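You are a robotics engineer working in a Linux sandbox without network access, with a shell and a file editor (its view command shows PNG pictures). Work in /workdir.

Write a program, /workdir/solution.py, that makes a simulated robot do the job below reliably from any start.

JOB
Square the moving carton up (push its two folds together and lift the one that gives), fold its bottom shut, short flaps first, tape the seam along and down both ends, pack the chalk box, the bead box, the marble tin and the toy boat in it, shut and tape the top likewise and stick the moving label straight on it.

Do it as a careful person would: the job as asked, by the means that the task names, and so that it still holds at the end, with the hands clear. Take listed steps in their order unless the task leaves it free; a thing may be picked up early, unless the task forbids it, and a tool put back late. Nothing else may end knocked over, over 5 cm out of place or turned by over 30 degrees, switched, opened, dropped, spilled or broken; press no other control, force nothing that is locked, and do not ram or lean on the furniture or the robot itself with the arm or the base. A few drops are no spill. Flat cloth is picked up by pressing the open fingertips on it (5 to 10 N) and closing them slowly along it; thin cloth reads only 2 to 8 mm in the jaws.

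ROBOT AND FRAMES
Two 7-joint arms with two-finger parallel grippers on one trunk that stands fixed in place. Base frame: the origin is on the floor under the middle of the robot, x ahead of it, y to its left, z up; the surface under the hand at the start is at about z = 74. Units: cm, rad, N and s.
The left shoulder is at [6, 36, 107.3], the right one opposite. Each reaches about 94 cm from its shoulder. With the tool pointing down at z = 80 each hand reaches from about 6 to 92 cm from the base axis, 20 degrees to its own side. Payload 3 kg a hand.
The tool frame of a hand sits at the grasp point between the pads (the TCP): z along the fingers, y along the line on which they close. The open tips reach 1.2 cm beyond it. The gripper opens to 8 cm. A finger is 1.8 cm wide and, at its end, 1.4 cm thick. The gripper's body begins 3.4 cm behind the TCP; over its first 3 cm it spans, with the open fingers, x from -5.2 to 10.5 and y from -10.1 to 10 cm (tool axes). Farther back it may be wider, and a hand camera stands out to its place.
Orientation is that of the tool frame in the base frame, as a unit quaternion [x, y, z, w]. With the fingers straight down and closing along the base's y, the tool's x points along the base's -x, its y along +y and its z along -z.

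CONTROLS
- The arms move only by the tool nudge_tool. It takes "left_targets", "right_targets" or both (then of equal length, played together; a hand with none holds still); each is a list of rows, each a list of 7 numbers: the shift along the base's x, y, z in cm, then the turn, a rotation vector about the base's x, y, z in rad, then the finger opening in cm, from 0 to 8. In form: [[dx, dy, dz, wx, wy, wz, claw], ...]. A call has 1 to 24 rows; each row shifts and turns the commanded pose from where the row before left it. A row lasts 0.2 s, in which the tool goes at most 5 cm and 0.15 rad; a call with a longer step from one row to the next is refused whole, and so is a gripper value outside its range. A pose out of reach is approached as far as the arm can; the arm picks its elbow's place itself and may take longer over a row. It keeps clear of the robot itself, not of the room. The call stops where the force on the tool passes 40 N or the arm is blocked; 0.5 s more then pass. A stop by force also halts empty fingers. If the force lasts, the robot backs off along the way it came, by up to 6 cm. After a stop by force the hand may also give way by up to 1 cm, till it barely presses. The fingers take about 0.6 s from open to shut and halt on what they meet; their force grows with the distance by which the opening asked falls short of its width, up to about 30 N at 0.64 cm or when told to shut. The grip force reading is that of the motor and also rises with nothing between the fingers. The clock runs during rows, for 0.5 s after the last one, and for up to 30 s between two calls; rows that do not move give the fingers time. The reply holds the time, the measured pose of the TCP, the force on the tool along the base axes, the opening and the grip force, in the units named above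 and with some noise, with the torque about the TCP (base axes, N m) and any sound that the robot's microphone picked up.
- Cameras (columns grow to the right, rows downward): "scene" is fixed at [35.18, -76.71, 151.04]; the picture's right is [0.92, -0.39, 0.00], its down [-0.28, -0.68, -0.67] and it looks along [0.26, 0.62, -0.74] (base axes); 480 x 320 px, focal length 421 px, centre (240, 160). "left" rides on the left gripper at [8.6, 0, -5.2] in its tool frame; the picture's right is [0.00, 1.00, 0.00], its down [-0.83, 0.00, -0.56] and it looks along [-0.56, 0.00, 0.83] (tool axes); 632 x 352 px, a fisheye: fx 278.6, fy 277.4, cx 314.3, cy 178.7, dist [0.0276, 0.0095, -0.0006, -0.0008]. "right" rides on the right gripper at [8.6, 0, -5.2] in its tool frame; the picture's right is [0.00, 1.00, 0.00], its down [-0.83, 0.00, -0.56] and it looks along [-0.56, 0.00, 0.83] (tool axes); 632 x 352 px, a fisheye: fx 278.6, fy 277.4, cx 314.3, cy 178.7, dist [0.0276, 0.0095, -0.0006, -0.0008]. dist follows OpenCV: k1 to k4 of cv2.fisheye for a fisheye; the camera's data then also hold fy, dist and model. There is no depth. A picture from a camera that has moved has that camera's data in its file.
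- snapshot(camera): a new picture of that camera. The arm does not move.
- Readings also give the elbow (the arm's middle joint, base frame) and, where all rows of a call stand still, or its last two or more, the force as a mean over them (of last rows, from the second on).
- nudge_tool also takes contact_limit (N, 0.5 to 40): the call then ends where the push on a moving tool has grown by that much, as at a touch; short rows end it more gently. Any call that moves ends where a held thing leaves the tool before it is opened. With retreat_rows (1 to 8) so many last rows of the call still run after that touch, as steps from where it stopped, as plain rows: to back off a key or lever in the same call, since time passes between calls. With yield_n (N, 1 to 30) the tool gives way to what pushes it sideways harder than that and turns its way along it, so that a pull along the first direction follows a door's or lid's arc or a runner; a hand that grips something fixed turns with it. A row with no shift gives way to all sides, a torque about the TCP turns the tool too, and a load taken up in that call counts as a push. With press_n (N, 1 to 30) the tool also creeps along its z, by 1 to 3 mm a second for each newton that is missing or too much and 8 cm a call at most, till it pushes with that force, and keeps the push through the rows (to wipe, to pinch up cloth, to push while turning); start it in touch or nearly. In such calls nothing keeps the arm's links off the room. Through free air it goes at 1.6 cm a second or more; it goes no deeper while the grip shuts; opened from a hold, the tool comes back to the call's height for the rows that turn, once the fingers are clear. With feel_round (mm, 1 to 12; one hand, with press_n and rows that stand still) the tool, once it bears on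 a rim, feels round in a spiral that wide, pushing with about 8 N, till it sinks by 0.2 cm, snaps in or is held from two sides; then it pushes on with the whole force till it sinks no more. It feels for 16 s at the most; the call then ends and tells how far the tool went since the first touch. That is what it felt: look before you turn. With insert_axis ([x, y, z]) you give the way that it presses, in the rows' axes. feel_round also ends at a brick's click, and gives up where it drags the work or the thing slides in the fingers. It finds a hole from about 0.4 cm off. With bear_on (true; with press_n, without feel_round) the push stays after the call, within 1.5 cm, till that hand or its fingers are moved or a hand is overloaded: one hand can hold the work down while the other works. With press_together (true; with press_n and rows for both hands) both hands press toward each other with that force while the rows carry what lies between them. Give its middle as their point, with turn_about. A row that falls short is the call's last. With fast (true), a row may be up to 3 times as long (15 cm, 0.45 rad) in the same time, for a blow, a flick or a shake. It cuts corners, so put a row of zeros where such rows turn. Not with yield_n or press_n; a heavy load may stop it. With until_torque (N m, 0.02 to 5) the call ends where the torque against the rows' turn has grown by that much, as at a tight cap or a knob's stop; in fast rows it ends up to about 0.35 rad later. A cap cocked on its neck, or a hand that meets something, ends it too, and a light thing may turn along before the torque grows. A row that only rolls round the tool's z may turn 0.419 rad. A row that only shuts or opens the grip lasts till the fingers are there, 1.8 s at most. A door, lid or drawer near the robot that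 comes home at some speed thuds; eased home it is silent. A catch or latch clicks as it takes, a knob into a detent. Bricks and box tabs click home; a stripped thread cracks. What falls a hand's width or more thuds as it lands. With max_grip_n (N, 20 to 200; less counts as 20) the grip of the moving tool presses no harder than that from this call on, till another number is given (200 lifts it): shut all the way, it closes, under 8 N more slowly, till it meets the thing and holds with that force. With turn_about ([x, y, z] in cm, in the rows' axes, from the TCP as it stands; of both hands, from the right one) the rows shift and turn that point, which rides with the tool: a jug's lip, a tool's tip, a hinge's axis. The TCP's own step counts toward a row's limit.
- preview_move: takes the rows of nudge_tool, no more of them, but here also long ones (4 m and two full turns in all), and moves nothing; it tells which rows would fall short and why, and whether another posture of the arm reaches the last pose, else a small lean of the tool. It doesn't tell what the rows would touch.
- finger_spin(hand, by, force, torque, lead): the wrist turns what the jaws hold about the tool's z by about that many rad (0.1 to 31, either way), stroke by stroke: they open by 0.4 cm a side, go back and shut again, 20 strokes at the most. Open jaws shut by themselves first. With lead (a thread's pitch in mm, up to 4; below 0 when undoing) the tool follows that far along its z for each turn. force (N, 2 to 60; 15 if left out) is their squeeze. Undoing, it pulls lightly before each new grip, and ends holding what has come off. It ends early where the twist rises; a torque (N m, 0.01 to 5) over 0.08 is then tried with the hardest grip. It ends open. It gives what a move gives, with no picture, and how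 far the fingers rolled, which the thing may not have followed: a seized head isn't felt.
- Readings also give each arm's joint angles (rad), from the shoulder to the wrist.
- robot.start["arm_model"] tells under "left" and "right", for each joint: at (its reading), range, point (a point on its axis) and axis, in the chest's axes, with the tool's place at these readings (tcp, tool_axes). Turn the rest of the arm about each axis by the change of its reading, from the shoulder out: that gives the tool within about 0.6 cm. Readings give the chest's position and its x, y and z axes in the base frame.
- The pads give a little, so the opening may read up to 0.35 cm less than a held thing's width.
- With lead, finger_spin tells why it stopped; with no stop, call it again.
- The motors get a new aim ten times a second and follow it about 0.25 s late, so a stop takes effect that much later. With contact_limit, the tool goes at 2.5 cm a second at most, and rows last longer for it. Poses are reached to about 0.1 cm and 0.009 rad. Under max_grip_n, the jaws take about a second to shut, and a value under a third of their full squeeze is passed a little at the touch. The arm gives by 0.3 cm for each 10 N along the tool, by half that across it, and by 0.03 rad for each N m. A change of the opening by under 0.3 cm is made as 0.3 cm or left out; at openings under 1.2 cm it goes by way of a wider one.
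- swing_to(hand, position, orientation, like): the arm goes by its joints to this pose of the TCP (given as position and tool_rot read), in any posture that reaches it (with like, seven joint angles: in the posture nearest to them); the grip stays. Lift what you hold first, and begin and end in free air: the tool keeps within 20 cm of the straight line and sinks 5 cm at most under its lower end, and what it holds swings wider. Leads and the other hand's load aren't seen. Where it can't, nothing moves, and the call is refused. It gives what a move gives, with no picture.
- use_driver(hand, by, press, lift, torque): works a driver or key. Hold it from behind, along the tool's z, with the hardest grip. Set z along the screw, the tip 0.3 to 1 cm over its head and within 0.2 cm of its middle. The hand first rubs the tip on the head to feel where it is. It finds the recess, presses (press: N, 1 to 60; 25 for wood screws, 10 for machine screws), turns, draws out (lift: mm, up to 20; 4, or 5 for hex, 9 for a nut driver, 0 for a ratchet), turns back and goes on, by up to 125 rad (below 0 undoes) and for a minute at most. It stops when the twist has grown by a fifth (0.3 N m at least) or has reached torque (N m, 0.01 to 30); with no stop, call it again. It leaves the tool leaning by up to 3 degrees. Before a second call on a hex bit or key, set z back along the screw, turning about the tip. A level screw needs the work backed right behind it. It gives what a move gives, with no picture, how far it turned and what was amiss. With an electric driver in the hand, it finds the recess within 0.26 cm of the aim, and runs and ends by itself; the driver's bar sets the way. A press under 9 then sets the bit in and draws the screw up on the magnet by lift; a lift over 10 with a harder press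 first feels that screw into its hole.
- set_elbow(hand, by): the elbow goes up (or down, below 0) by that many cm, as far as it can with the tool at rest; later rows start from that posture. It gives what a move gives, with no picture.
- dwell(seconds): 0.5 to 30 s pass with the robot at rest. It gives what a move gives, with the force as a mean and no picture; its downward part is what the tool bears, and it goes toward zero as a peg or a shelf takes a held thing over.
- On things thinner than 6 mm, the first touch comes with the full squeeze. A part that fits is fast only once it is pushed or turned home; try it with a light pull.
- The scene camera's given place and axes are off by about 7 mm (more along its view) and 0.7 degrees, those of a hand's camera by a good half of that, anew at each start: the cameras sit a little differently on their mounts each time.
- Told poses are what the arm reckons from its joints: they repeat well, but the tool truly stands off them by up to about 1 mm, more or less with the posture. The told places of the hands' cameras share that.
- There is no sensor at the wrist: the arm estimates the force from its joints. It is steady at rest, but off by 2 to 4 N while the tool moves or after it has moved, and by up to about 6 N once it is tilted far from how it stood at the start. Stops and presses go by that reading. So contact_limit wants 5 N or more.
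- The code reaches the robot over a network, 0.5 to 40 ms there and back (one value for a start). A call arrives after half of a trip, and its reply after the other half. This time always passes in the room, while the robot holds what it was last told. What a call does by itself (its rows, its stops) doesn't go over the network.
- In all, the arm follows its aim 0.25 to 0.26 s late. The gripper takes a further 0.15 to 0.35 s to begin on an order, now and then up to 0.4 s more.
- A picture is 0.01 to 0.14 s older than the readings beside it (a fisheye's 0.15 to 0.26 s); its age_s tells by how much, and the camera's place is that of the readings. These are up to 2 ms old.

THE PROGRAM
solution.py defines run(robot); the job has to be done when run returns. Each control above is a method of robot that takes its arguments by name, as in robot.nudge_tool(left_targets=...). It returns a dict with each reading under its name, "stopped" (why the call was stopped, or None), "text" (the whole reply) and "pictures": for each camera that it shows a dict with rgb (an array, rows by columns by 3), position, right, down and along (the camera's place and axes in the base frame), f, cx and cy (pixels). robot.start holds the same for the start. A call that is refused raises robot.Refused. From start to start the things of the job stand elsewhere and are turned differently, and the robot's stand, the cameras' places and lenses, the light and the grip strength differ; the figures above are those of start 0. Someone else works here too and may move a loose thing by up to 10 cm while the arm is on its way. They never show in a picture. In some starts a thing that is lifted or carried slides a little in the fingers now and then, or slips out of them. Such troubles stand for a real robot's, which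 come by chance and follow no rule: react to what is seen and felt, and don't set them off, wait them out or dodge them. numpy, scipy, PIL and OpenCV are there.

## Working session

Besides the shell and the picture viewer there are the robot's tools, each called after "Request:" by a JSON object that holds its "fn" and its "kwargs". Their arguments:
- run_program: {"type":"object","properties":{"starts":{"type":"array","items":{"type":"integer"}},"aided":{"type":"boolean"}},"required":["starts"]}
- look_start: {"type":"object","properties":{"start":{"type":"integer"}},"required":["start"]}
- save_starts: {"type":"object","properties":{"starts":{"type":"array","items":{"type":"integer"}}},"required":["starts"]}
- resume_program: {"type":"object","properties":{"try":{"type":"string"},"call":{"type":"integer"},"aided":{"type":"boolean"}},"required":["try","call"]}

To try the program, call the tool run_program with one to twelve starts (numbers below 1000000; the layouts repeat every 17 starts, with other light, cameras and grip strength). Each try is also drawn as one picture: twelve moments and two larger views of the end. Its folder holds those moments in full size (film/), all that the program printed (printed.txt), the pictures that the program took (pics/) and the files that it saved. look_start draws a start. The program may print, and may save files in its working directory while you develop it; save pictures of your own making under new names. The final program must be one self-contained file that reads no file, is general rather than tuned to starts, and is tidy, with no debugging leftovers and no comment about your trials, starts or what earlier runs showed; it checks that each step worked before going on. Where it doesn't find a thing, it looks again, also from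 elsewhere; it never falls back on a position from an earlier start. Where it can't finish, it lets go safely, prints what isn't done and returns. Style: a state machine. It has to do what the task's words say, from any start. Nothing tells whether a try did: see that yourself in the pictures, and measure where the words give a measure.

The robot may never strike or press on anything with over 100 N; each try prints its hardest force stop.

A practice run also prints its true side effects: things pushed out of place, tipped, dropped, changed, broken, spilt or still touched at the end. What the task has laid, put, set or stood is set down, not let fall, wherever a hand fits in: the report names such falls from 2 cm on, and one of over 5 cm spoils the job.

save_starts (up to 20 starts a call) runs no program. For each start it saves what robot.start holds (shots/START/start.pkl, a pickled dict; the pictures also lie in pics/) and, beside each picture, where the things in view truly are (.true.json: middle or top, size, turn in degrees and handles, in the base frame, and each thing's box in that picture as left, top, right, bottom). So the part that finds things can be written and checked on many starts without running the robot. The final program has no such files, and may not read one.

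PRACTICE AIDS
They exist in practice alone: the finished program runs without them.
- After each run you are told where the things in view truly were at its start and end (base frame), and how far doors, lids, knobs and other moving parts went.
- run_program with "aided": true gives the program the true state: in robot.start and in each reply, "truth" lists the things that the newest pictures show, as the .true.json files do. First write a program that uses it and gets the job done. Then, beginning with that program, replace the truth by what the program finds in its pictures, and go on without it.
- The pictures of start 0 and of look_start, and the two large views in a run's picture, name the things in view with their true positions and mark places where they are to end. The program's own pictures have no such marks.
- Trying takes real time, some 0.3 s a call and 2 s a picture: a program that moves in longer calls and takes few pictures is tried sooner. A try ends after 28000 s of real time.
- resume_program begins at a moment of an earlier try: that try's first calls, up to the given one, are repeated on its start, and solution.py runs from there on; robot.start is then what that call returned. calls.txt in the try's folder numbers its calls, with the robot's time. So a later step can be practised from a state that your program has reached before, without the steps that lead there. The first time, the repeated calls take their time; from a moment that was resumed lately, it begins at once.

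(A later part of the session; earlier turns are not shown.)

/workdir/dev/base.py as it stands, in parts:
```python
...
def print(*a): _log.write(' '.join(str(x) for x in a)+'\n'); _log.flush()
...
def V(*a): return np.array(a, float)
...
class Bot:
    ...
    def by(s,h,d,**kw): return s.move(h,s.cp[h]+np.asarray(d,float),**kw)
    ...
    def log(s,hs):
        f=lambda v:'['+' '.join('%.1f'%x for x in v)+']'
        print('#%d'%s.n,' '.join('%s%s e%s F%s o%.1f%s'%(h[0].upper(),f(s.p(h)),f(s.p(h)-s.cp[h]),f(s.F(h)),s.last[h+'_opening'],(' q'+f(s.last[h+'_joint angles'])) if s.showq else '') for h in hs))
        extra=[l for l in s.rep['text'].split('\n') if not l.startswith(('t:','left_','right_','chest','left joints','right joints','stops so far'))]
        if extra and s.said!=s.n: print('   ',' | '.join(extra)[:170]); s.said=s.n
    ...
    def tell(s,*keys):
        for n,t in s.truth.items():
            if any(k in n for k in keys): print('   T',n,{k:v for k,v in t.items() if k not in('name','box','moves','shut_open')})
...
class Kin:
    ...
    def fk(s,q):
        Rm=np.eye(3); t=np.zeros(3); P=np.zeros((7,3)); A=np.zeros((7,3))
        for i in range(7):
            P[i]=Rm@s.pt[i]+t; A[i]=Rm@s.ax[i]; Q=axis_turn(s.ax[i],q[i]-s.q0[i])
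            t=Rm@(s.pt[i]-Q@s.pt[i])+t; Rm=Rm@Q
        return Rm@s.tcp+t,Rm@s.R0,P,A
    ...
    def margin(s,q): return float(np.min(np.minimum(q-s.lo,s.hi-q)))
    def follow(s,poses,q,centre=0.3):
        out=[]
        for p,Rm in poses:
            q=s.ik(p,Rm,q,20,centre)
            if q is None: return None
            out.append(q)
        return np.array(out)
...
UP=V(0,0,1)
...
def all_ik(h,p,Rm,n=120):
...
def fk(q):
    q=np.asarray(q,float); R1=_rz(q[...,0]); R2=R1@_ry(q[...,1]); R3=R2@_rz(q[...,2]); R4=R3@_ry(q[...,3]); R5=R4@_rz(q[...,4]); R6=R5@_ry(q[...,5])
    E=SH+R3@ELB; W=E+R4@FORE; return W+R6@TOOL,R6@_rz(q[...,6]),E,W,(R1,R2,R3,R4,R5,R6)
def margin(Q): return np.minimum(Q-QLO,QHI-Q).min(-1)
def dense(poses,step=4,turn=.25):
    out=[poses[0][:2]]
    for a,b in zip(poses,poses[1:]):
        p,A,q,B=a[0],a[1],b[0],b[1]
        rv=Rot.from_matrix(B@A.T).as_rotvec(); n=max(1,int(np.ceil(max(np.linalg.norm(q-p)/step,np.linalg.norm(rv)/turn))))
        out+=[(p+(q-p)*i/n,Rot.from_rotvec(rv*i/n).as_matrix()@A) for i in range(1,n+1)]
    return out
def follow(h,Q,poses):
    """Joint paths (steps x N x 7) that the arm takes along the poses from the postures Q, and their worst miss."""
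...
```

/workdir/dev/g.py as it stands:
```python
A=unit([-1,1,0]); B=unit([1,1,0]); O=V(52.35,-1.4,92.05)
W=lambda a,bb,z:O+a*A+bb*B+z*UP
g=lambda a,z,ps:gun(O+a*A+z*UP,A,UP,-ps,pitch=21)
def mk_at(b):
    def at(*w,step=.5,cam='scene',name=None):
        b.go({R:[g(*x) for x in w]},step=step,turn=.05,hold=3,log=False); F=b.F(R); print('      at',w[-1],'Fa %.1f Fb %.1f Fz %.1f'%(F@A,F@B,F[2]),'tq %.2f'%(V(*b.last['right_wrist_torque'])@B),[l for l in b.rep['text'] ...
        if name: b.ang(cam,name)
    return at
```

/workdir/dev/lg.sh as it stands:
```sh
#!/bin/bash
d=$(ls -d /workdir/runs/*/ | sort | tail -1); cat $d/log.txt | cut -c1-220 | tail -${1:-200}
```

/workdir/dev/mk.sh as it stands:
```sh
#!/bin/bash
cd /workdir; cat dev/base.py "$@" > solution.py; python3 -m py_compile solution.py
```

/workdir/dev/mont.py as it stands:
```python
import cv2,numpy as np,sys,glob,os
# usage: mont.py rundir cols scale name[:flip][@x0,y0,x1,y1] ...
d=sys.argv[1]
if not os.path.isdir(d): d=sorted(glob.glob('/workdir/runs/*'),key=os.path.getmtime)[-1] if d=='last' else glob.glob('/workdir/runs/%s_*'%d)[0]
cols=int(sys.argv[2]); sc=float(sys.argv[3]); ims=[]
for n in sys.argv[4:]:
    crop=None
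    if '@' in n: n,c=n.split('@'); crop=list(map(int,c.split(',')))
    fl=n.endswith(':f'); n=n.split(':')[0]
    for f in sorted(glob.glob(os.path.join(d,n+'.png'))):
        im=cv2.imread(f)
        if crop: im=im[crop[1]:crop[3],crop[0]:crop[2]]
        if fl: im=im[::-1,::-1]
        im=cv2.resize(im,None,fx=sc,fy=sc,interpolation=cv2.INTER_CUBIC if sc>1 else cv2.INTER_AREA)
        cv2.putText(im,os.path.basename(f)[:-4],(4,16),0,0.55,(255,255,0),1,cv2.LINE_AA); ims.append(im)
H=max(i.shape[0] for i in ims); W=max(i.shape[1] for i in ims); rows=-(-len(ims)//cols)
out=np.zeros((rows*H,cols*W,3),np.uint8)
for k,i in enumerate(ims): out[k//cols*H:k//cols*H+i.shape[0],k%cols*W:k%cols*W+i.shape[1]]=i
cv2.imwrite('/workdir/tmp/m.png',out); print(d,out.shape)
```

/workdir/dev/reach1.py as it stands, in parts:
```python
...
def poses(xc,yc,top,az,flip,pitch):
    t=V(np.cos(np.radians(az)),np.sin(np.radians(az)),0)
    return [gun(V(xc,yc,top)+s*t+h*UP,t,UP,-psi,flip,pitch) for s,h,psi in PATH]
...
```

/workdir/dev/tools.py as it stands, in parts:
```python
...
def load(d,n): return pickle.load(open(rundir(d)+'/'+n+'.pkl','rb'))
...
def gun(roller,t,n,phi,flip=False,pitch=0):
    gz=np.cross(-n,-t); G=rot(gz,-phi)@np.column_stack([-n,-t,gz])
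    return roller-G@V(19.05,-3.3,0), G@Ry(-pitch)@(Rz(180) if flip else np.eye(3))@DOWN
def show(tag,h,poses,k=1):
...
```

```bash
cd /workdir; dev/lg.sh; python3 dev/mont.py last 3 1 l0 l1 l2 b c d; tail -1 $(ls -d runs/*/ | tail -1)/calls.txt
```

```text
['stopped', 'text', 't', 'chest position', 'chest axes', 'taken', 'truth', 'pictures', 'arm_model']
#1 L[62.3 8.6 102.1] e[0.0 0.1 0.0] F[2.8 1.1 0.1] o7.0
#2 L[56.5 -3.6 100.1] e[0.0 0.0 0.0] F[0.7 1.5 1.1] o7.0
    left hand out of reach, approached as far as the arm can: row 12 (row 12: joint 1 at its end (1 is at the shoulder); short by 1.5 cm and 0.14 rad)
#3 L[56.4 -3.7 99.8] e[0.0 0.0 0.0] F[1.4 1.8 0.6] o7.0
    left hand out of reach, approached as far as the arm can: row 1 (row 1: joint 1 at its end (1 is at the shoulder); short by 2.8 cm and 0.052 rad) | the left forearm leant
#5 L[56.4 -3.6 99.8] e[0.5 1.3 7.2] F[1.0 1.4 0.6] o7.0
      at (11, 1.1, 45) Fa 1.2 Fb 1.1 Fz -3.6 tq -0.04 
      at (12.3, 0, 62) Fa 0.4 Fb 1.9 Fz -1.9 tq -0.11 
   A bbf=90.3 bw=90.1 fbf=90.3 lbf=90.0 lw=89.9 rbf=90.0 rw=89.9 ([46.9, -6.9, 86.6], -45.0, 90)
      at (12.2, -1, 62) Fa 1.8 Fb 0.8 Fz -1.7 tq -0.12 
      at (12.1, -3, 62) Fa 1.2 Fb 1.2 Fz -2.7 tq -0.21 
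      at (12.1, -6, 62) Fa 0.4 Fb 1.7 Fz -1.9 tq 0.04 
   A bbf=90.2 bw=90.1 fbf=90.2 lbf=89.9 lw=89.9 rbf=89.9 rw=89.9 ([47.1, -7.1, 86.6], -44.0, 90)
      at (12.2, -6, 55) Fa 1.6 Fb 2.0 Fz -3.1 tq -0.10 
      at (12.2, -6, 50) Fa -0.3 Fb 1.6 Fz -2.2 tq -0.03 
      at (12.2, -6, 45) Fa -0.4 Fb 1.8 Fz -3.0 tq -0.18 
      at (12.2, -6, 40) Fa 1.3 Fb 1.3 Fz -3.7 tq -0.16 
      at (12.2, -6, 35) Fa 1.5 Fb 0.9 Fz -2.6 tq -0.17 
      at (16, -6, 35) Fa 0.0 Fb -0.1 Fz -3.1 tq -0.10 ['heard: snap']
   A bbf=90.2 bw=90.1 fbf=90.2 lbf=89.9 lw=89.9 rbf=89.9 rw=89.9 ([47.6, -7.7, 86.6], -44.0, 90)
      at (18, 4, 35) Fa 1.3 Fb 1.1 Fz -3.2 tq -0.08 
   A bbf=90.2 bw=90.1 fbf=90.2 lbf=89.9 lw=89.9 rbf=89.9 rw=89.9 ([47.6, -7.7, 86.6], -44.0, 90)
{'stopped': None, 't': 481.8, 'chest position': [-0.01, 0.02, 107.3], 'chest axes': [[1.0, 0.0, 0.0], [0.0, 1.0, 0.0], [0.0, 0.0, 1.0]], 'taken': '', 'the left forearm leant on something, up to 5 N': '', 'heard': 'snap'}
#24 L[56.3 -3.5 103.1] e[0.0 0.0 0.0] F[1.7 2.8 2.0] o7.0
    left hand out of reach, approached as far as the arm can: row 2 (row 2: joint 1 at its end (1 is at the shoulder); short by 3.4 cm and 0.0 rad)
#25 L[52.0 -0.2 102.5] e[0.0 0.0 0.0] F[2.3 1.4 0.6] o7.0
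    left hand out of reach, approached as far as the arm can: row 3 (row 3: the arm would meet the other arm; short by 2.4 cm and 0.105 rad)
/workdir/runs/034_start5 (704, 1896, 3)
263 483.9 s snapshot
```

View /workdir/tmp/m.png

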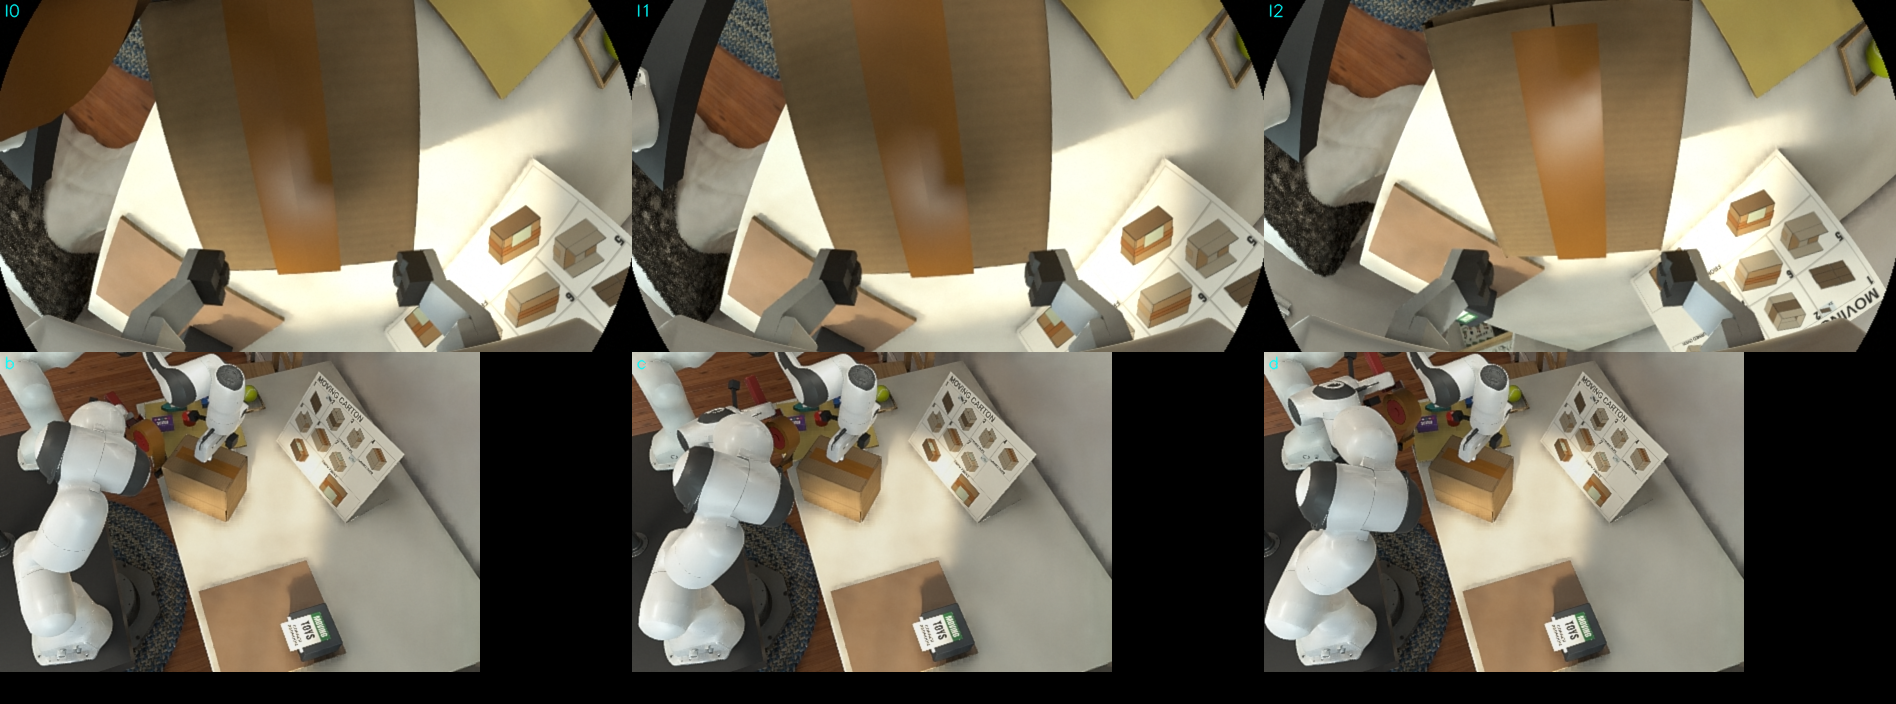

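```bash
cd /workdir; cat > dev/r3.py <<'EOF'
from tools import *
def stroke(O,A,p1,p2,pitch=21):
    g=lambda a,z,ps:gun(O+a*A+z*UP,A,UP,-ps,pitch=pitch)
    return [g(-16,0,p1),g(-12.65,-6,p1),g(-12.65,0,p1),g(-11,1.3,p1/2),g(-4,1.3,10),g(11,1.3,35),g(12.65,0,p2),g(12.65,-6,p2),g(16,0,p2)]
if __name__=='__main__':
  for az in (110,120,135):
    A=V(np.cos(np.radians(az)),np.sin(np.radians(az)),0)
    for x,y in ((52,-1),(60,0),(68,0)):
        for T in (92,85):
          for p1,p2 in ((-45,72),):
            show('az%d x%d T%d'%(az,x,T),R,stroke(V(x,y,T),A,p1,p2))
EOF
cd dev; python3 r3.py; cd ..
cat > dev/e1.py <<'EOF'
def run(robot):
    b=Bot(robot); b.claw={L:7,R:0}; at=mk_at(b)
    b.by(L,-.5*UP,hold=2)
    at((-17,0,0),(-15,-8,-20),step=3)
    for ps,aa in ((-20,(-12.6,-12.2,-11.8)),(-45,(-12.6,-12.3,-12.0,-11.7))):
        at((-15,-8,ps),step=2); z=-8
        for a in aa:
            at((a,z,ps),step=.3); z+=1.5; at((a,z,ps),step=.5)
        at((-19,z,ps),step=1.5,name='a%d'%-ps); b.tell('gun'); b.showq=True; b.log([R])
EOF
dev/mk.sh dev/g.py dev/e1.py
```

```text
az110 x52 T92 r s-0.19 [-1.6  1.7  1.5  2.3 -2.2  0.3 -1.8] -> [ 0.6  1.0  1.1  1.6 -2.3  1.8 -2.3] E [ 14. -67. 102.] [ 26. -14. 121.] Wz 95
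az110 x52 T85 r s-0.24 [-1.6  1.7  1.3  2.2 -2.5  0.2 -1.7] -> [ 0.6  1.2  1.1  1.6 -2.4  1.9 -2.3] E [ 14. -67. 101.] [ 28. -13. 115.] Wz 89
az110 x60 T92 r s-0.16 [-1.4  1.7  1.5  2.1 -2.1  0.3 -1.9] -> [ 0.5  1.1  1.1  1.5 -2.4  1.7 -2.4] E [ 21. -65. 102.] [ 29. -15. 117.] Wz 95
az110 x60 T85 r s-0.20 [-1.3  1.7  1.4  2.0 -2.3  0.1 -1.8] -> [ 0.5  1.3  1.1  1.4 -2.6  1.7 -2.4] E [ 21. -64. 101.] [ 29. -14. 113.] Wz 88
az110 x68 T92 r s-0.15 [-1.1  1.7  1.5  1.8 -1.9  0.2 -2.1] -> [ 0.5  1.2  1.1  1.3 -2.5  1.5 -2.5] E [ 26. -61. 103.] [ 30. -15. 115.] Wz 94
az110 x68 T85 r s-0.18 [-1.1  1.7  1.4  1.7 -2.0  0.1 -2.1] -> [ 0.5  1.4  1.1  1.2 -2.6  1.6 -2.5] E [ 27. -60. 101.] [ 30. -14. 110.] Wz 87
az120 x52 T92 r s-0.04 [-1.4  1.5  1.4  2.2 -1.7  0.1 -2.3] -> [ 0.5  0.9  1.1  1.9 -2.3  1.7 -2.2] E [ 20. -66. 107.] [ 26. -17. 125.] Wz 94
az120 x52 T85 r s-0.08 [-1.3  1.6  1.2  2.1 -1.8 -0.0 -2.3] -> [ 0.4  1.2  1.2  1.9 -2.5  1.9 -2.3] E [ 21. -65. 105.] [ 30. -16. 117.] Wz 87
az120 x60 T92 r s 0.01 [-1.2  1.6  1.4  1.9 -1.4  0.2 -2.5] -> [ 0.4  0.9  1.1  1.8 -2.4  1.6 -2.3] E [ 26. -62. 105.] [ 28. -18. 123.] Wz 94
az120 x60 T85 r s-0.03 [-1.2  1.7  1.3  1.9 -1.4  0.1 -2.6] -> [ 0.4  1.1  1.1  1.8 -2.5  1.7 -2.3] E [ 26. -61. 102.] [ 31. -17. 117.] Wz 87
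az120 x68 T92 r s-0.05 [-1.0  1.7  1.5  1.6 -1.2  0.2 -2.8] -> [ 0.4  0.9  0.9  1.6 -2.4  1.4 -2.3] E [ 30. -58. 104.] [ 29. -18. 122.] Wz 95
az120 x68 T85 r s-1.03 [ 0.9  1.2 -1.2  1.7  2.6  1.4  2.0] -> [ 2.0  2.0 -1.6  1.6  1.0  0.3  2.9] E [ 32. -18. 116.] [ 1. -7. 93.] Wz 87
az135 x52 T92 r s-0.21 [-1.2  1.5  1.5  2.0 -0.5  0.2 -3.4] -> [-0.4 -1.5  1.7  2.3  0.1 -0.1 -2.9] E [ 26. -62. 109.] [-19. -15. 108.] Wz 97
az135 x52 T85 r s-0.36 [-2.3 -0.8  2.1  2.0  2.2  1.5  1.7] -> [-0.6 -1.6  1.9  1.7  2.8 -0.4  0.8] E [ 28. -21. 125.] [-14. -11. 103.] Wz 85
az135 x60 T92 r s-0.50 [ 0.8  1.0 -1.1  1.6  2.2  1.5  2.0] -> [ 2.4  1.5 -1.3  1.8  2.2 -0.2  1.2] E [ 31. -21. 123.] [-11.  -8. 108.] Wz 90
az135 x60 T85 r s-0.51 [ 0.7  1.0 -1.0  1.6  2.3  1.5  1.9] -> [ 2.3  1.7 -1.3  1.6  2.8 -0.3  0.8] E [ 32. -22. 120.] [-10.  -8. 102.] Wz 85
az135 x68 T92 r s-1.22 [-0.2  0.9  0.4  1.1  1.3  0.8  2.0] -> [ 1.3  0.4 -0.2  2.0  4.1  0.9 -1.8] E [ 36. -39. 120.] [ 13. -17. 133.] Wz 105
az135 x68 T85 r s-0.65 [ 0.5  1.2 -0.9  1.1  2.3  1.3  2.0] -> [ 2.2  1.7 -1.4  1.5  3.0 -0.2  0.6] E [ 37. -27. 114.] [ -4.  -6. 101.] Wz 87
```

Request:
{"fn": "resume_program", "kwargs": {"try": "030_start5", "call": 209, "aided": true}}

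```text
start 5: the program ran to its end; ended at 438 s after 22 calls; force stops 0; side effects: carton back bottom is still touched; carton front bottom is still touched; tape gun is still touched; picture: runs/035_start5/film.png
truly, at the start (base frame, cm): moving carton middle [53.4, -5.2, 74.2], turned -92.0 degrees; chalk box middle [66.5, 39.9, 76.4], turned 172.0 degrees; moving carton inside top [48.9, -5.1, 81.8], turned -92.0 degrees; bead box middle [44.7, 33.2, 76.8], turned 172.0 degrees; marble tin middle [54.9, 32.6, 76.8], turned 85.0 degrees; toy boat middle [51.0, 41.6, 77.0], turned 171.0 degrees; moving label middle [63.4, -58.9, 82.6], turned -91.0 degrees; moving carton back top flap middle [61.8, -20.5, 75.1], turned to 0.0 degrees (shut 90.0, open 0.0); moving carton back wall middle [52.9, -20.2, 75.1], turned to 178.0 degrees (shut 90.0, open 0.0); red tape gun middle [56.6, -42.5, 78.0], turned -1.0 degrees; moving carton back bottom flap middle [44.0, -20.0, 75.1], turned to 0.0 degrees (shut 90.0, open 0.0); moving carton front top flap middle [62.2, -5.5, 74.2], turned to 0.0 degrees (shut 90.0, open 0.0); small yellow play board middle [56.1, 31.1, 74.5], turned 85.0 degrees; moving carton left top flap middle [62.0, -2.0, 74.8], turned to 0.0 degrees (shut 90.0, open 0.0); moving carton left wall middle [53.5, -1.7, 74.8], turned to 2.0 degrees (shut 90.0, open 0.0); small brown play board middle [56.6, -51.0, 74.5], turned -91.0 degrees
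truly, at the end (base frame, cm): moving carton middle [46.9, -6.8, 86.6], turned -45.0 degrees; chalk box middle [66.5, 39.9, 76.4], turned 172.0 degrees; moving carton inside top [52.4, -1.4, 91.1], turned -45.0 degrees; moving label middle [63.4, -58.9, 82.6], turned -91.0 degrees; moving carton left bottom flap middle [47.2, 3.8, 91.3], turned to 90.0 degrees (shut 90.0, open 0.0); moving carton left wall middle [44.5, 6.5, 86.6], turned to 89.9 degrees (shut 90.0, open 0.0); red tape gun middle [75.1, -24.2, 96.1], turned 135.0 degrees; moving carton back bottom flap middle [55.1, 1.3, 91.7], turned to 90.3 degrees (shut 90.0, open 0.0); moving carton front bottom flap middle [49.6, -4.1, 91.7], turned to 90.3 degrees (shut 90.0, open 0.0); moving carton back wall middle [57.8, 4.1, 86.6], turned to 90.1 degrees (shut 90.0, open 0.0); moving carton right bottom flap middle [57.6, -6.6, 91.3], turned to 90.0 degrees (shut 90.0, open 0.0); moving carton left top flap middle [44.5, 6.5, 78.1], turned to -0.0 degrees (shut 90.0, open 0.0); moving carton front top flap middle [47.0, -6.8, 77.8], turned to 0.9 degrees (shut 90.0, open 0.0); moving carton right wall middle [60.3, -9.3, 86.6], turned to 89.9 degrees (shut 90.0, open 0.0); moving carton right top flap middle [60.3, -9.3, 78.2], turned to -0.0 degrees (shut 90.0, open 0.0); moving carton leaflet middle [97.2, -5.1, 87.3], turned -78.0 degrees
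truly, parts that move: moving carton back top flap turns from 90 (shut) to 0 (open) degrees: 0 at the start, 0 to 0 on the way, 0 at the end; moving carton back wall turns from 90 (shut) to 0 (open) degrees: 178 at the start, 90.1 to 178 on the way, 90.1 at the end; moving carton back bottom flap turns from 90 (shut) to 0 (open) degrees: 0 at the start, 0 to 90.3 on the way, 90.3 at the end; moving carton front top flap turns from 90 (shut) to 0 (open) degrees: 0 at the start, 0 to 1.4 on the way, 0.9 at the end; moving carton left top flap turns from 90 (shut) to 0 (open) degrees: 0 at the start, 0 to 0 on the way, -0 at the end; moving carton left wall turns from 90 (shut) to 0 (open) degrees: 2 at the start, 2 to 89.9 on the way, 89.9 at the end; moving carton left bottom flap turns from 90 (shut) to 0 (open) degrees: 89.5 at the start, 89.5 to 90 on the way, 90 at the end; moving carton front bottom flap turns from 90 (shut) to 0 (open) degrees: 87.8 at the start, 87.8 to 90.3 on the way, 90.3 at the end
```

```bash
cd /workdir; dev/lg.sh
```

```text
#1 L[47.1 4.0 93.3] e[0.0 0.0 0.3] F[0.3 3.3 25.5] o6.8
      at (-15, -8, -20) Fa 0.1 Fb 0.8 Fz -2.9 tq -0.34 
      at (-15, -8, -20) Fa 1.3 Fb 0.6 Fz -3.0 tq -0.43 
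      at (-12.6, -8, -20) Fa -0.1 Fb 1.4 Fz -2.5 tq -0.49 
      at (-12.6, -6.5, -20) Fa 2.0 Fb 0.4 Fz -3.5 tq -0.59 
      at (-12.2, -6.5, -20) Fa -1.9 Fb 1.2 Fz -2.0 tq -0.79 
      at (-12.2, -5.0, -20) Fa -1.8 Fb 0.8 Fz -3.8 tq -0.87 
      at (-11.8, -5.0, -20) Fa -3.1 Fb 2.1 Fz -1.3 tq -0.93 
      at (-11.8, -3.5, -20) Fa -1.8 Fb 1.1 Fz -3.2 tq -0.88 
      at (-19, -3.5, -20) Fa 1.7 Fb 0.0 Fz -2.3 tq -0.56 
   A bbf=90.3 bw=90.1 fbf=90.3 ftf=1.0 lbf=90.0 lw=89.9 rbf=90.0 ([46.9, -6.8, 86.6], -45.0, 90)
   T red tape gun {'centre': [72.5, -21.5, 99.8], 'size': [30.7, 12.5, 5.8], 'yaw': 135.0, 'tilt': 90, 'foot_top_z': [83.3, 116.4], 'handles': [[73.6, -22.6, 109.2]]}
#11 R[72.5 -21.6 105.3] e[-0.0 -0.0 -0.0] F[-1.2 1.2 -2.3] o2.2 q[-1.2 1.4 1.4 2.0 -1.2 0.2 -3.0]
    taken
      at (-15, -8, -45) Fa -0.0 Fb 1.6 Fz -3.3 tq -0.57 
      at (-12.6, -8, -45) Fa -3.2 Fb 1.5 Fz -2.4 tq -0.92 
      at (-12.6, -6.5, -45) Fa -2.1 Fb -0.1 Fz -2.8 tq -0.86 
      at (-12.3, -6.5, -45) Fa -4.7 Fb 0.5 Fz -3.3 tq -1.03 
      at (-12.3, -5.0, -45) Fa -2.4 Fb 1.0 Fz -4.5 tq -0.85 
      at (-12.0, -5.0, -45) Fa -4.2 Fb 1.9 Fz -3.8 tq -1.02 
      at (-12.0, -3.5, -45) Fa -0.8 Fb 0.5 Fz -2.9 tq -1.00 
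      at (-11.7, -3.5, -45) Fa -5.4 Fb 1.0 Fz -2.9 tq -1.19 ['heard: rip']
      at (-11.7, -2.0, -45) Fa -2.1 Fb 0.5 Fz -2.2 tq -1.14 
      at (-19, -2.0, -45) Fa 0.4 Fb 1.1 Fz -2.8 tq -0.72 
   A bbf=90.3 bw=90.1 fbf=90.3 lbf=90.0 lw=89.9 rbf=90.0 ([46.9, -6.8, 86.6], -45.0, 90)
   T red tape gun {'centre': [75.1, -24.2, 96.1], 'size': [30.7, 12.5, 5.8], 'yaw': 135.0, 'tilt': 90, 'foot_top_z': [80.8, 111.4], 'handles': [[78.9, -27.9, 104.0]]}
#22 R[76.9 -26.0 101.2] e[-0.1 0.0 -0.0] F[0.5 1.0 -2.8] o2.2 q[-1.1 1.7 1.5 1.9 -0.7 0.4 -3.3]
    taken
```

```bash
cd /workdir; python3 dev/mont.py last 2 3 a20@120,40,330,200 a45@120,40,330,200; python3 - <<'EOF'
import pickle
s=pickle.load(open('/workdir/shots/5/start.pkl','rb'))
print(s['pictures']['scene']['position'], s.keys())
print(s['text'])
EOF
```

```text
/workdir/runs/035_start5 (480, 1260, 3)
[ 35.81 -88.15 199.79] dict_keys(['stopped', 'text', 't', 'left_position', 'left_tool_rot', 'left_force', 'left_wrist_torque', 'left_opening', 'left_grip_force', 'left_joint angles', 'left_elbow', 'right_position', 'right_tool_rot', 'right_force', 'right_wrist_torque', 'right_opening', 'right_grip_force', 'right_joint angles', 'right_elbow', 'chest position', 'chest axes', 'pictures', 'arm_model'])
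t: 0.0
left_position: [48.76, 33.97, 107.26]
left_tool_rot: [0.0, 1.0, 0.0, 0.0]
left_force: [0.0, 0.0, 0.0]
left_wrist_torque: [0.0, 0.0, 0.0]
left_opening: 8.02
left_grip_force: 0.0
left_joint angles: [0.033, -0.361, 0.014, 2.45, 0.005, 1.052, 0.044]
left_elbow: [2.49, 35.98, 139.8]
right_position: [64.36, -25.36, 99.73]
right_tool_rot: [0.0, 1.0, 0.0, 0.0]
right_force: [0.0, 0.0, 0.0]
right_wrist_torque: [0.0, 0.0, 0.0]
right_opening: 8.02
right_grip_force: 0.0
right_joint angles: [0.108, 0.211, 0.077, 1.993, -0.021, 0.939, 0.195]
right_elbow: [20.49, -33.8, 136.51]
chest position: [-0.01, 0.02, 107.3]
chest axes: [[1.0, 0.0, 0.0], [0.0, 1.0, 0.0], [0.0, 0.0, 1.0]]
```

View /workdir/tmp/m.png

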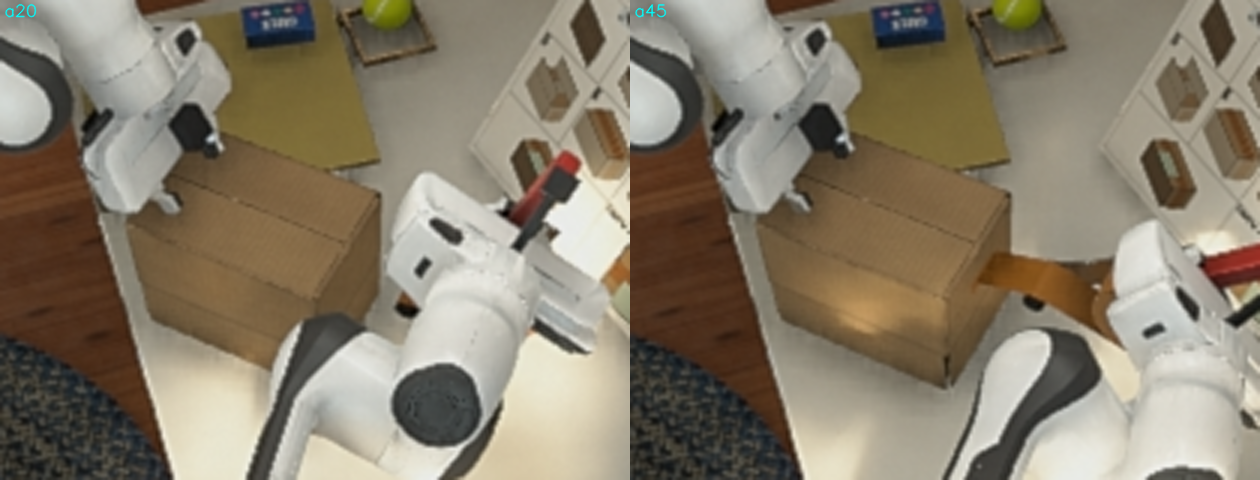

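```bash
cd /workdir; cat > dev/r4.py <<'EOF'
from tools import *
from scipy.spatial import cKDTree
from scipy.sparse import coo_matrix
from scipy.sparse.csgraph import connected_components, dijkstra
def stroke(O,A,p1,p2,pitch=21,flip=False,d=5.5):
    g=lambda a,z,ps:gun(O+a*A+z*UP,A,UP,-ps,pitch=pitch,flip=flip)
    w=[(-12.65,-d,p1),(-12.65,0,p1)]+[(-11.35-1.3*np.cos(t),1.3*np.sin(t),p1+(-5-p1)*t/(np.pi/2)) for t in np.linspace(0,np.pi/2,7)[1:]]
    w+=[(a,1.3,10+a*15/11.35) for a in np.linspace(-11.35,11.35,6)[1:]]+[(11.35+1.3*np.sin(t),1.3*np.cos(t),25+(p2-25)*t/(np.pi/2)) for t in np.linspace(0,np.pi/2,7)[1:]]+[(12.65,-d,p2)]
    return [g(*x) for x in w]
def score(Q):
    x,X,E,W,_=fk(Q); ob=V(6,36)
    c=np.minimum(np.linalg.norm(W[:,:2]-ob,axis=1),np.linalg.norm(E[:,:2]-ob,axis=1))
    return np.minimum.reduce([margin(Q),(E[:,2]-86)/20,(W[:,2]-82)/20,(c-18)/20])
def widest(h,poses,n=200,link=.3,path=False):
    P=dense(poses,2.5,.1); Qs=[all_ik(h,p,Rm,n) for p,Rm in P]
    if min(len(q) for q in Qs)==0: return -9,None
    idx=np.concatenate([np.full(len(q),i) for i,q in enumerate(Qs)]); Q=np.concatenate(Qs); s=score(Q)
    pr=cKDTree(np.c_[Q,idx*link*.6]).query_pairs(link*1.2,output_type='ndarray')
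    pr=pr[np.abs(idx[pr[:,0]]-idx[pr[:,1]])<=1]; w=np.minimum(s[pr[:,0]],s[pr[:,1]]); best=-1
    for th in (0,.05,.1,.15,.2,.25,.3,.4):
        k=pr[w>th]; _,lab=connected_components(coo_matrix((np.ones(len(k)),k.T),(len(Q),)*2),directed=False)
        if not np.intersect1d(lab[idx==0],lab[idx==len(P)-1]).size: break
        best=th
    if path and best>=0:
        k=pr[w>best]; G=coo_matrix((np.linalg.norm(Q[k[:,0]]-Q[k[:,1]],axis=1)+1e-3,k.T),(len(Q),)*2)
        d,pre,_=dijkstra(G,False,np.flatnonzero(idx==0),return_predecessors=True,min_only=True)
        e=np.flatnonzero(idx==len(P)-1); j=e[np.argmin(d[e])]; out=[]
        while j>=0: out.append(np.r_[idx[j],Q[j]]); j=pre[j]
        return best,np.array(out[::-1])
    return best,None
AZ=lambda az:V(np.cos(np.radians(az)),np.sin(np.radians(az)),0)
if __name__=='__main__':
  for flip in (False,True):
   for az in (90,105,120,135,150):
    print('flip',flip,'az',az,end=': ')
    for x,y in ((52,-8),(52,2),(60,-8),(60,2),(68,-8),(68,2),(76,0)):
        print((x,y),*['%5.2f'%widest(R,stroke(V(x,y,T),AZ(az),-65,85,flip=flip))[0] for T in (92,85)],end=' ',flush=True)
    print()
EOF
cd dev; time python3 r4.py
```

```text
flip False az 90: (52, -8) -1.00 -1.00 (52, 2) -9.00 -9.00 (60, -8) -1.00 -1.00 (60, 2) -9.00 -9.00 (68, -8) -9.00 -9.00 (68, 2) -9.00 -9.00 (76, 0) -9.00 -9.00 
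flip False az 105: (52, -8)  0.00 -1.00 (52, 2) -1.00 -1.00 (60, -8)  0.00 -1.00 (60, 2) -1.00 -1.00 (68, -8)  0.20 -1.00 (68, 2)  0.00 -9.00 (76, 0) -9.00 -9.00 
flip False az 120: (52, -8)  0.10  0.00 (52, 2)  0.10 -1.00 (60, -8)  0.05 -1.00 (60, 2)  0.15 -1.00 (68, -8)  0.00 -1.00 (68, 2)  0.00 -1.00 (76, 0)  0.00 -1.00 
flip False az 135: (52, -8)  0.05 -1.00 (52, 2)  0.05 -1.00 (60, -8) -1.00 -1.00 (60, 2)  0.05 -1.00 (68, -8)  0.00 -9.00 (68, 2)  0.00 -9.00 (76, 0) -9.00 -9.00 
flip False az 150: (52, -8)  0.00 -1.00 (52, 2)  0.00 -1.00 (60, -8) -9.00 -9.00 (60, 2)  0.00 -9.00 (68, -8) -9.00 -9.00 (68, 2) -9.00 -9.00 (76, 0) -9.00 -9.00 
flip True az 90: (52, -8)  0.25 -1.00 (52, 2) -9.00 -9.00 (60, -8)  0.25  0.10 (60, 2) -9.00 -9.00 (68, -8) -9.00 -9.00 (68, 2) -9.00 -9.00 (76, 0) -9.00 -9.00 
flip True az 105: (52, -8)  0.30  0.15 (52, 2)  0.05 -1.00 (60, -8)  0.40  0.25 (60, 2)  0.30  0.20 (68, -8)  0.40  0.30 (68, 2)  0.30 -9.00 (76, 0) -9.00 -9.00 
flip True az 120: (52, -8)  0.30  0.25 (52, 2)  0.10  0.10 (60, -8)  0.40  0.00 (60, 2)  0.25  0.30 (68, -8)  0.40  0.30 (68, 2)  0.40  0.30 (76, 0)  0.40  0.30 
flip True az 135: (52, -8)  0.40  0.20 (52, 2)  0.40  0.25 (60, -8)  0.00  0.20 (60, 2)  0.40  0.25 (68, -8)  0.30  0.20 (68, 2)  0.40  0.25 (76, 0) -9.00 -9.00 
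flip True az 150: (52, -8)  0.25  0.10 (52, 2)  0.30  0.20 (60, -8)  0.15  0.00 (60, 2)  0.25  0.10 (68, -8) -9.00 -9.00 (68, 2) -9.00 -9.00 (76, 0) -9.00 -9.00 
real	0m10.850s
user	0m10.265s
sys	0m0.654s
```

```bash
cd /workdir; cat > dev/r5.py <<'EOF'
from r4 import *
def best(h,poses,n=120):
    Q=all_ik(h,*poses[0][:2],n)
    if not len(Q): return -9,None
    T,miss=follow(h,Q,poses); m=np.array([score(t) for t in T]).min(0)-20*miss; i=np.argmax(m); return m[i],T[:,i],(m>m[i]-.1).sum()
if __name__=='__main__':
  for az in (110,120,128,135):
    print('az',az,end=': ')
    for x,y in ((52,-8),(52,2),(60,-8),(60,2),(68,-8),(68,2),(76,0)):
        print((x,y),*['%5.2f'%max(-1,best(R,stroke(V(x,y,T),AZ(az),-65,85,flip=True))[0]) for T in (92,85)],end=' ',flush=True)
    print()
  for T in (92,85):
    m,Q,n=best(R,stroke(V(56,-1,T),AZ(128),-65,85,flip=True)); _,_,E,W,_=fk(Q); print(m,n); print(np.c_[Q,E,W][::5])
EOF
cd dev; time python3 r5.py
```

```text
az 110: (52, -8)  0.10 -0.14 (52, 2) -0.28 -1.00 (60, -8)  0.21 -0.08 (60, 2) -0.33 -0.41 (68, -8)  0.06 -0.01 (68, 2)  0.03 -0.24 (76, 0) -0.25 -0.33 
az 120: (52, -8)  0.07 -0.02 (52, 2)  0.09 -0.14 (60, -8) -0.03 -0.15 (60, 2)  0.12 -0.01 (68, -8) -0.02 -0.18 (68, 2) -0.42 -0.53 (76, 0) -0.35 -0.55 
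az 128: (52, -8)  0.09 -0.21 (52, 2)  0.05 -0.01 (60, -8)  0.06 -0.20 (60, 2) -0.15 -0.14 (68, -8) -0.15 -0.25 (68, 2) -0.04 -0.38 (76, 0) -0.26 -1.00 
az 135: (52, -8)  0.03 -0.19 (52, 2) -0.07 -0.19 (60, -8) -0.21 -0.32 (60, 2)  0.07 -0.22 (68, -8) -0.28 -0.44 (68, 2) -0.11 -0.24 (76, 0) -1.00 -1.00 
-0.1596302179237978 6
[[ -2.48  -0.85   2.31   1.92   2.27   1.54  -1.19  31.37 -24.1  124.08  59.46 -38.7  100.84]
 [ -2.24  -0.61   2.11   2.02   2.13   1.33  -1.31  24.82 -23.5  130.88  57.22 -35.29 112.08]
 [ -1.79  -0.36   1.86   2.13   2.04   0.92  -1.64  16.58 -24.69 136.05  52.31 -27.31 119.95]
 [ -1.15  -0.18   1.51   2.17   2.17   0.45  -2.11  11.4  -27.91 138.48  46.47 -17.56 124.13]
 [ -0.88  -0.44   1.42   2.21   2.43   0.35  -2.2    4.31 -21.22 136.38  38.97  -7.56 123.94]
 [ -0.79  -0.69   1.53   2.14   2.6    0.19  -2.22  -2.07 -16.08 131.89  31.17   2.49 122.25]
 [ -0.78  -0.92   1.66   1.98   2.64  -0.03  -2.21  -6.34 -12.17 125.92  23.51  12.24 118.47]
 [ -0.83  -1.22   1.8    1.78   2.59  -0.26  -2.25  -8.51  -8.18 116.36  17.58  20.02 108.19]
 [ -0.91  -1.49   1.92   1.55   2.49  -0.48  -2.33  -7.39  -6.22 106.92  14.94  23.68  94.68]]
-0.1620867133395829 6
[[ -2.52  -1.01   2.36   1.86   2.37   1.6   -1.24  33.71 -23.47 119.21  59.74 -38.83  94.12]
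 [ -2.28  -0.77   2.16   2.02   2.26   1.43  -1.37  27.72 -21.36 126.81  57.57 -35.41 105.5 ]
 [ -1.86  -0.58   1.91   2.16   2.23   1.09  -1.7   19.1  -19.55 132.29  52.62 -27.4  113.38]
 [ -1.38  -0.54   1.67   2.26   2.37   0.76  -2.05  10.92 -17.91 134.04  46.17 -17.45 116.72]
 [ -1.05  -0.67   1.59   2.29   2.59   0.55  -2.17   3.39 -14.8  132.    38.82  -7.5  116.69]
 [ -0.88  -0.87   1.63   2.21   2.76   0.33  -2.21  -3.39 -11.87 127.2   31.11   2.5  115.14]
 [ -0.81  -1.1    1.72   2.02   2.83   0.06  -2.21  -7.8   -9.6  120.69  23.53  12.25 111.53]
 [ -0.84  -1.41   1.81   1.76   2.78  -0.22  -2.27  -9.13  -7.23 110.47  17.59  20.07 101.32]
 [ -0.93  -1.67   1.91   1.45   2.67  -0.51  -2.35  -6.33  -6.35 101.32  14.92  23.81  87.85]]
real	0m3.198s
user	0m3.364s
sys	0m0.036s
```

```bash
cd /workdir; cat > dev/r6.py <<'EOF'
from r5 import *
for x,y,T in ((54,0,92),(54,0,85),(68,0,85)):
    m,Q=widest(R,stroke(V(x,y,T),AZ(130),-65,85,flip=True),path=True); _,_,E,W,_=fk(Q[:,1:]); print(m); print(np.c_[Q,E,W][::3])
EOF
cd dev; time python3 r6.py
```

```text
0.4
[[  0.    -1.05   1.31   1.29   1.94   0.92   0.28  -1.23  28.37 -59.05 113.18  58.99 -37.65 101.06]
 [  3.    -1.11   1.32   1.39   2.01   0.71   0.21  -1.    27.07 -60.09 113.78  57.75 -37.17 105.04]
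 [  6.    -1.15   1.32   1.45   2.15   0.11   0.02  -0.63  26.18 -60.73 114.23  54.25 -34.33 106.62]
 [  7.    -1.15   1.33   1.42   2.16  -0.4   -0.01  -0.22  26.07 -60.95 113.71  53.86 -34.68 104.75]
 [  9.    -1.14   1.26   1.38   2.12  -1.07  -0.03   0.32  26.19 -60.3  115.56  54.89 -35.78 104.72]
 [ 11.    -1.13   1.21   1.41   2.07  -1.63   0.03   0.78  26.19 -59.68 117.21  56.35 -36.34 107.82]
 [ 14.    -1.15   1.28   1.58   2.13  -2.04   0.29   0.96  25.96 -60.2  116.37  54.26 -33.2  112.79]
 [ 17.    -1.12   1.3    1.67   2.23  -2.22   0.49   1.04  26.61 -59.55 116.63  50.59 -28.47 115.42]
 [ 20.    -1.05   1.27   1.73   2.32  -2.32   0.65   1.13  27.87 -57.8  117.94  46.52 -23.24 117.13]
 [ 23.    -0.95   1.22   1.77   2.37  -2.37   0.82   1.19  29.46 -54.94 119.85  42.17 -17.8  118.43]
 [ 26.    -0.8    1.2    1.8    2.4   -2.39   1.02   1.19  31.77 -51.1  120.51  37.54 -12.28 119.  ]
 [ 29.    -0.62   1.15   1.8    2.39  -2.39   1.2    1.19  33.5  -45.92 121.85  32.88  -6.73 119.29]
 [ 32.    -0.43   1.04   1.74   2.35  -2.39   1.36   1.13  33.6  -39.76 124.36  28.12  -1.31 118.52]
 [ 35.    -0.21   0.93   1.6    2.3   -2.4    1.49   1.04  32.4  -33.24 126.33  23.72   3.55 115.68]
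 [ 38.     0.04   0.84   1.4    2.23  -2.4    1.6    0.96  30.17 -26.78 127.23  19.97   7.66 111.35]
 [ 41.     0.32   0.8    1.14   2.16  -2.41   1.67   0.87  27.43 -20.98 126.83  17.28  10.53 105.7 ]
 [ 44.     0.5    0.83   0.94   2.11  -2.42   1.7    0.9   26.13 -17.36 125.02  16.46  11.63 100.35]]
0.2
[[  0.    -1.04   1.51   1.25   1.9    0.7    0.25  -1.2   28.73 -59.44 106.49  58.82 -37.58  93.89]
 [  3.    -1.1    1.52   1.34   1.98   0.46   0.17  -0.94  27.46 -60.62 106.99  57.48 -37.09  97.61]
 [  6.    -1.13   1.49   1.35   2.12  -0.2   -0.    -0.51  26.81 -61.16 107.92  54.2  -34.58  98.64]
 [  7.    -1.13   1.53   1.31   2.09  -0.85   0.01   0.01  26.66 -61.28 106.53  54.62 -35.71  96.18]
 [  9.    -1.11   1.44   1.29   2.04  -1.43  -0.01   0.5   27.24 -60.74 109.24  56.   -36.76  97.39]
 [ 11.    -1.14   1.52   1.41   2.05  -1.91   0.17   0.78  26.72 -61.24 107.5   56.35 -36.34 100.82]
 [ 14.    -1.14   1.51   1.51   2.15  -2.24   0.37   0.93  26.77 -61.17 108.62  54.09 -33.11 105.63]
 [ 17.    -1.1    1.51   1.57   2.26  -2.42   0.55   1.01  27.64 -60.38 109.25  50.44 -28.41 108.22]
 [ 20.    -1.03   1.48   1.61   2.36  -2.53   0.73   1.1   29.35 -58.6  110.59  46.4  -23.22 109.91]
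 [ 23.    -0.91   1.42   1.64   2.42  -2.59   0.91   1.16  31.58 -55.64 112.46  42.07 -17.81 111.2 ]
 [ 26.    -0.76   1.41   1.66   2.45  -2.62   1.11   1.16  34.2  -51.43 113.09  37.45 -12.31 111.76]
 [ 29.    -0.57   1.37   1.66   2.44  -2.63   1.3    1.16  36.34 -45.83 114.35  32.81  -6.78 112.05]
 [ 32.    -0.37   1.27   1.61   2.4   -2.63   1.48   1.1   37.08 -39.21 116.82  28.07  -1.39 111.28]
 [ 35.    -0.15   1.17   1.49   2.33  -2.63   1.63   1.01  36.31 -32.26 118.87  23.71   3.45 108.44]
 [ 38.     0.09   1.1    1.32   2.24  -2.63   1.74   0.93  34.25 -25.5  119.89  19.99   7.53 104.13]
 [ 41.     0.31   1.09   1.13   2.14  -2.66   1.83   0.81  32.1  -19.97 118.65  17.36  10.22  98.3 ]
 [ 44.     0.45   1.12   0.97   2.06  -2.66   1.84   0.84  30.43 -16.59 116.94  16.56  11.28  92.99]]
0.3
[[  0.    -0.56   1.43   0.98   1.18   0.84   0.61  -1.03  36.75 -47.02 107.3   71.88 -37.22  92.74]
 [  3.    -0.65   1.42   1.14   1.29   0.63   0.51  -0.89  35.76 -49.39 108.62  71.24 -37.02  97.17]
 [  6.    -0.75   1.43   1.29   1.49   0.24   0.28  -0.8   34.5  -51.79 109.62  68.5  -34.08 101.09]
 [  9.    -0.8    1.41   1.33   1.64  -0.33   0.12  -0.48  33.73 -52.99 110.3   65.61 -31.56 102.09]
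 [ 10.    -0.81   1.42   1.33   1.66  -0.66   0.09  -0.25  33.62 -53.23 109.94  65.19 -31.47 101.45]
 [ 12.    -0.8    1.37   1.29   1.67  -1.14   0.05   0.12  33.62 -52.93 111.43  65.05 -31.42 101.84]
 [ 14.    -0.8    1.36   1.32   1.65  -1.7    0.11   0.53  33.62 -52.76 112.1   65.54 -31.37 103.94]
 [ 17.    -0.8    1.36   1.42   1.74  -2.16   0.26   0.84  33.53 -52.77 112.54  63.51 -27.98 107.1 ]
 [ 20.    -0.78   1.31   1.46   1.85  -2.39   0.4    1.04  33.69 -51.78 114.43  60.14 -23.17 109.48]
 [ 23.    -0.72   1.25   1.48   1.94  -2.5    0.55   1.16  34.05 -49.87 116.66  56.07 -17.81 111.2 ]
 [ 26.    -0.64   1.14   1.47   2.01  -2.55   0.69   1.24  34.29 -46.67 119.64  51.69 -12.2  112.48]
 [ 29.    -0.51   1.06   1.46   2.05  -2.55   0.84   1.27  34.49 -42.7  121.8   47.06  -6.54 113.01]
 [ 32.    -0.34   0.94   1.38   2.05  -2.54   0.99   1.24  33.7  -37.32 124.55  42.25  -0.95 112.46]
 [ 35.    -0.12   0.87   1.23   2.04  -2.55   1.15   1.16  32.71 -31.49 125.55  37.74   4.03 109.57]
 [ 38.     0.14   0.83   1.02   1.99  -2.55   1.28   1.07  31.   -25.3  125.39  33.89   8.24 105.17]
 [ 41.     0.42   0.85   0.77   1.92  -2.55   1.39   0.99  28.82 -19.48 123.83  31.09  11.21  99.43]
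 [ 44.     0.6    0.91   0.59   1.84  -2.54   1.42   1.01  27.53 -15.79 121.25  30.22  12.37  93.99]]
real	0m0.942s
user	0m1.029s
sys	0m0.115s
```

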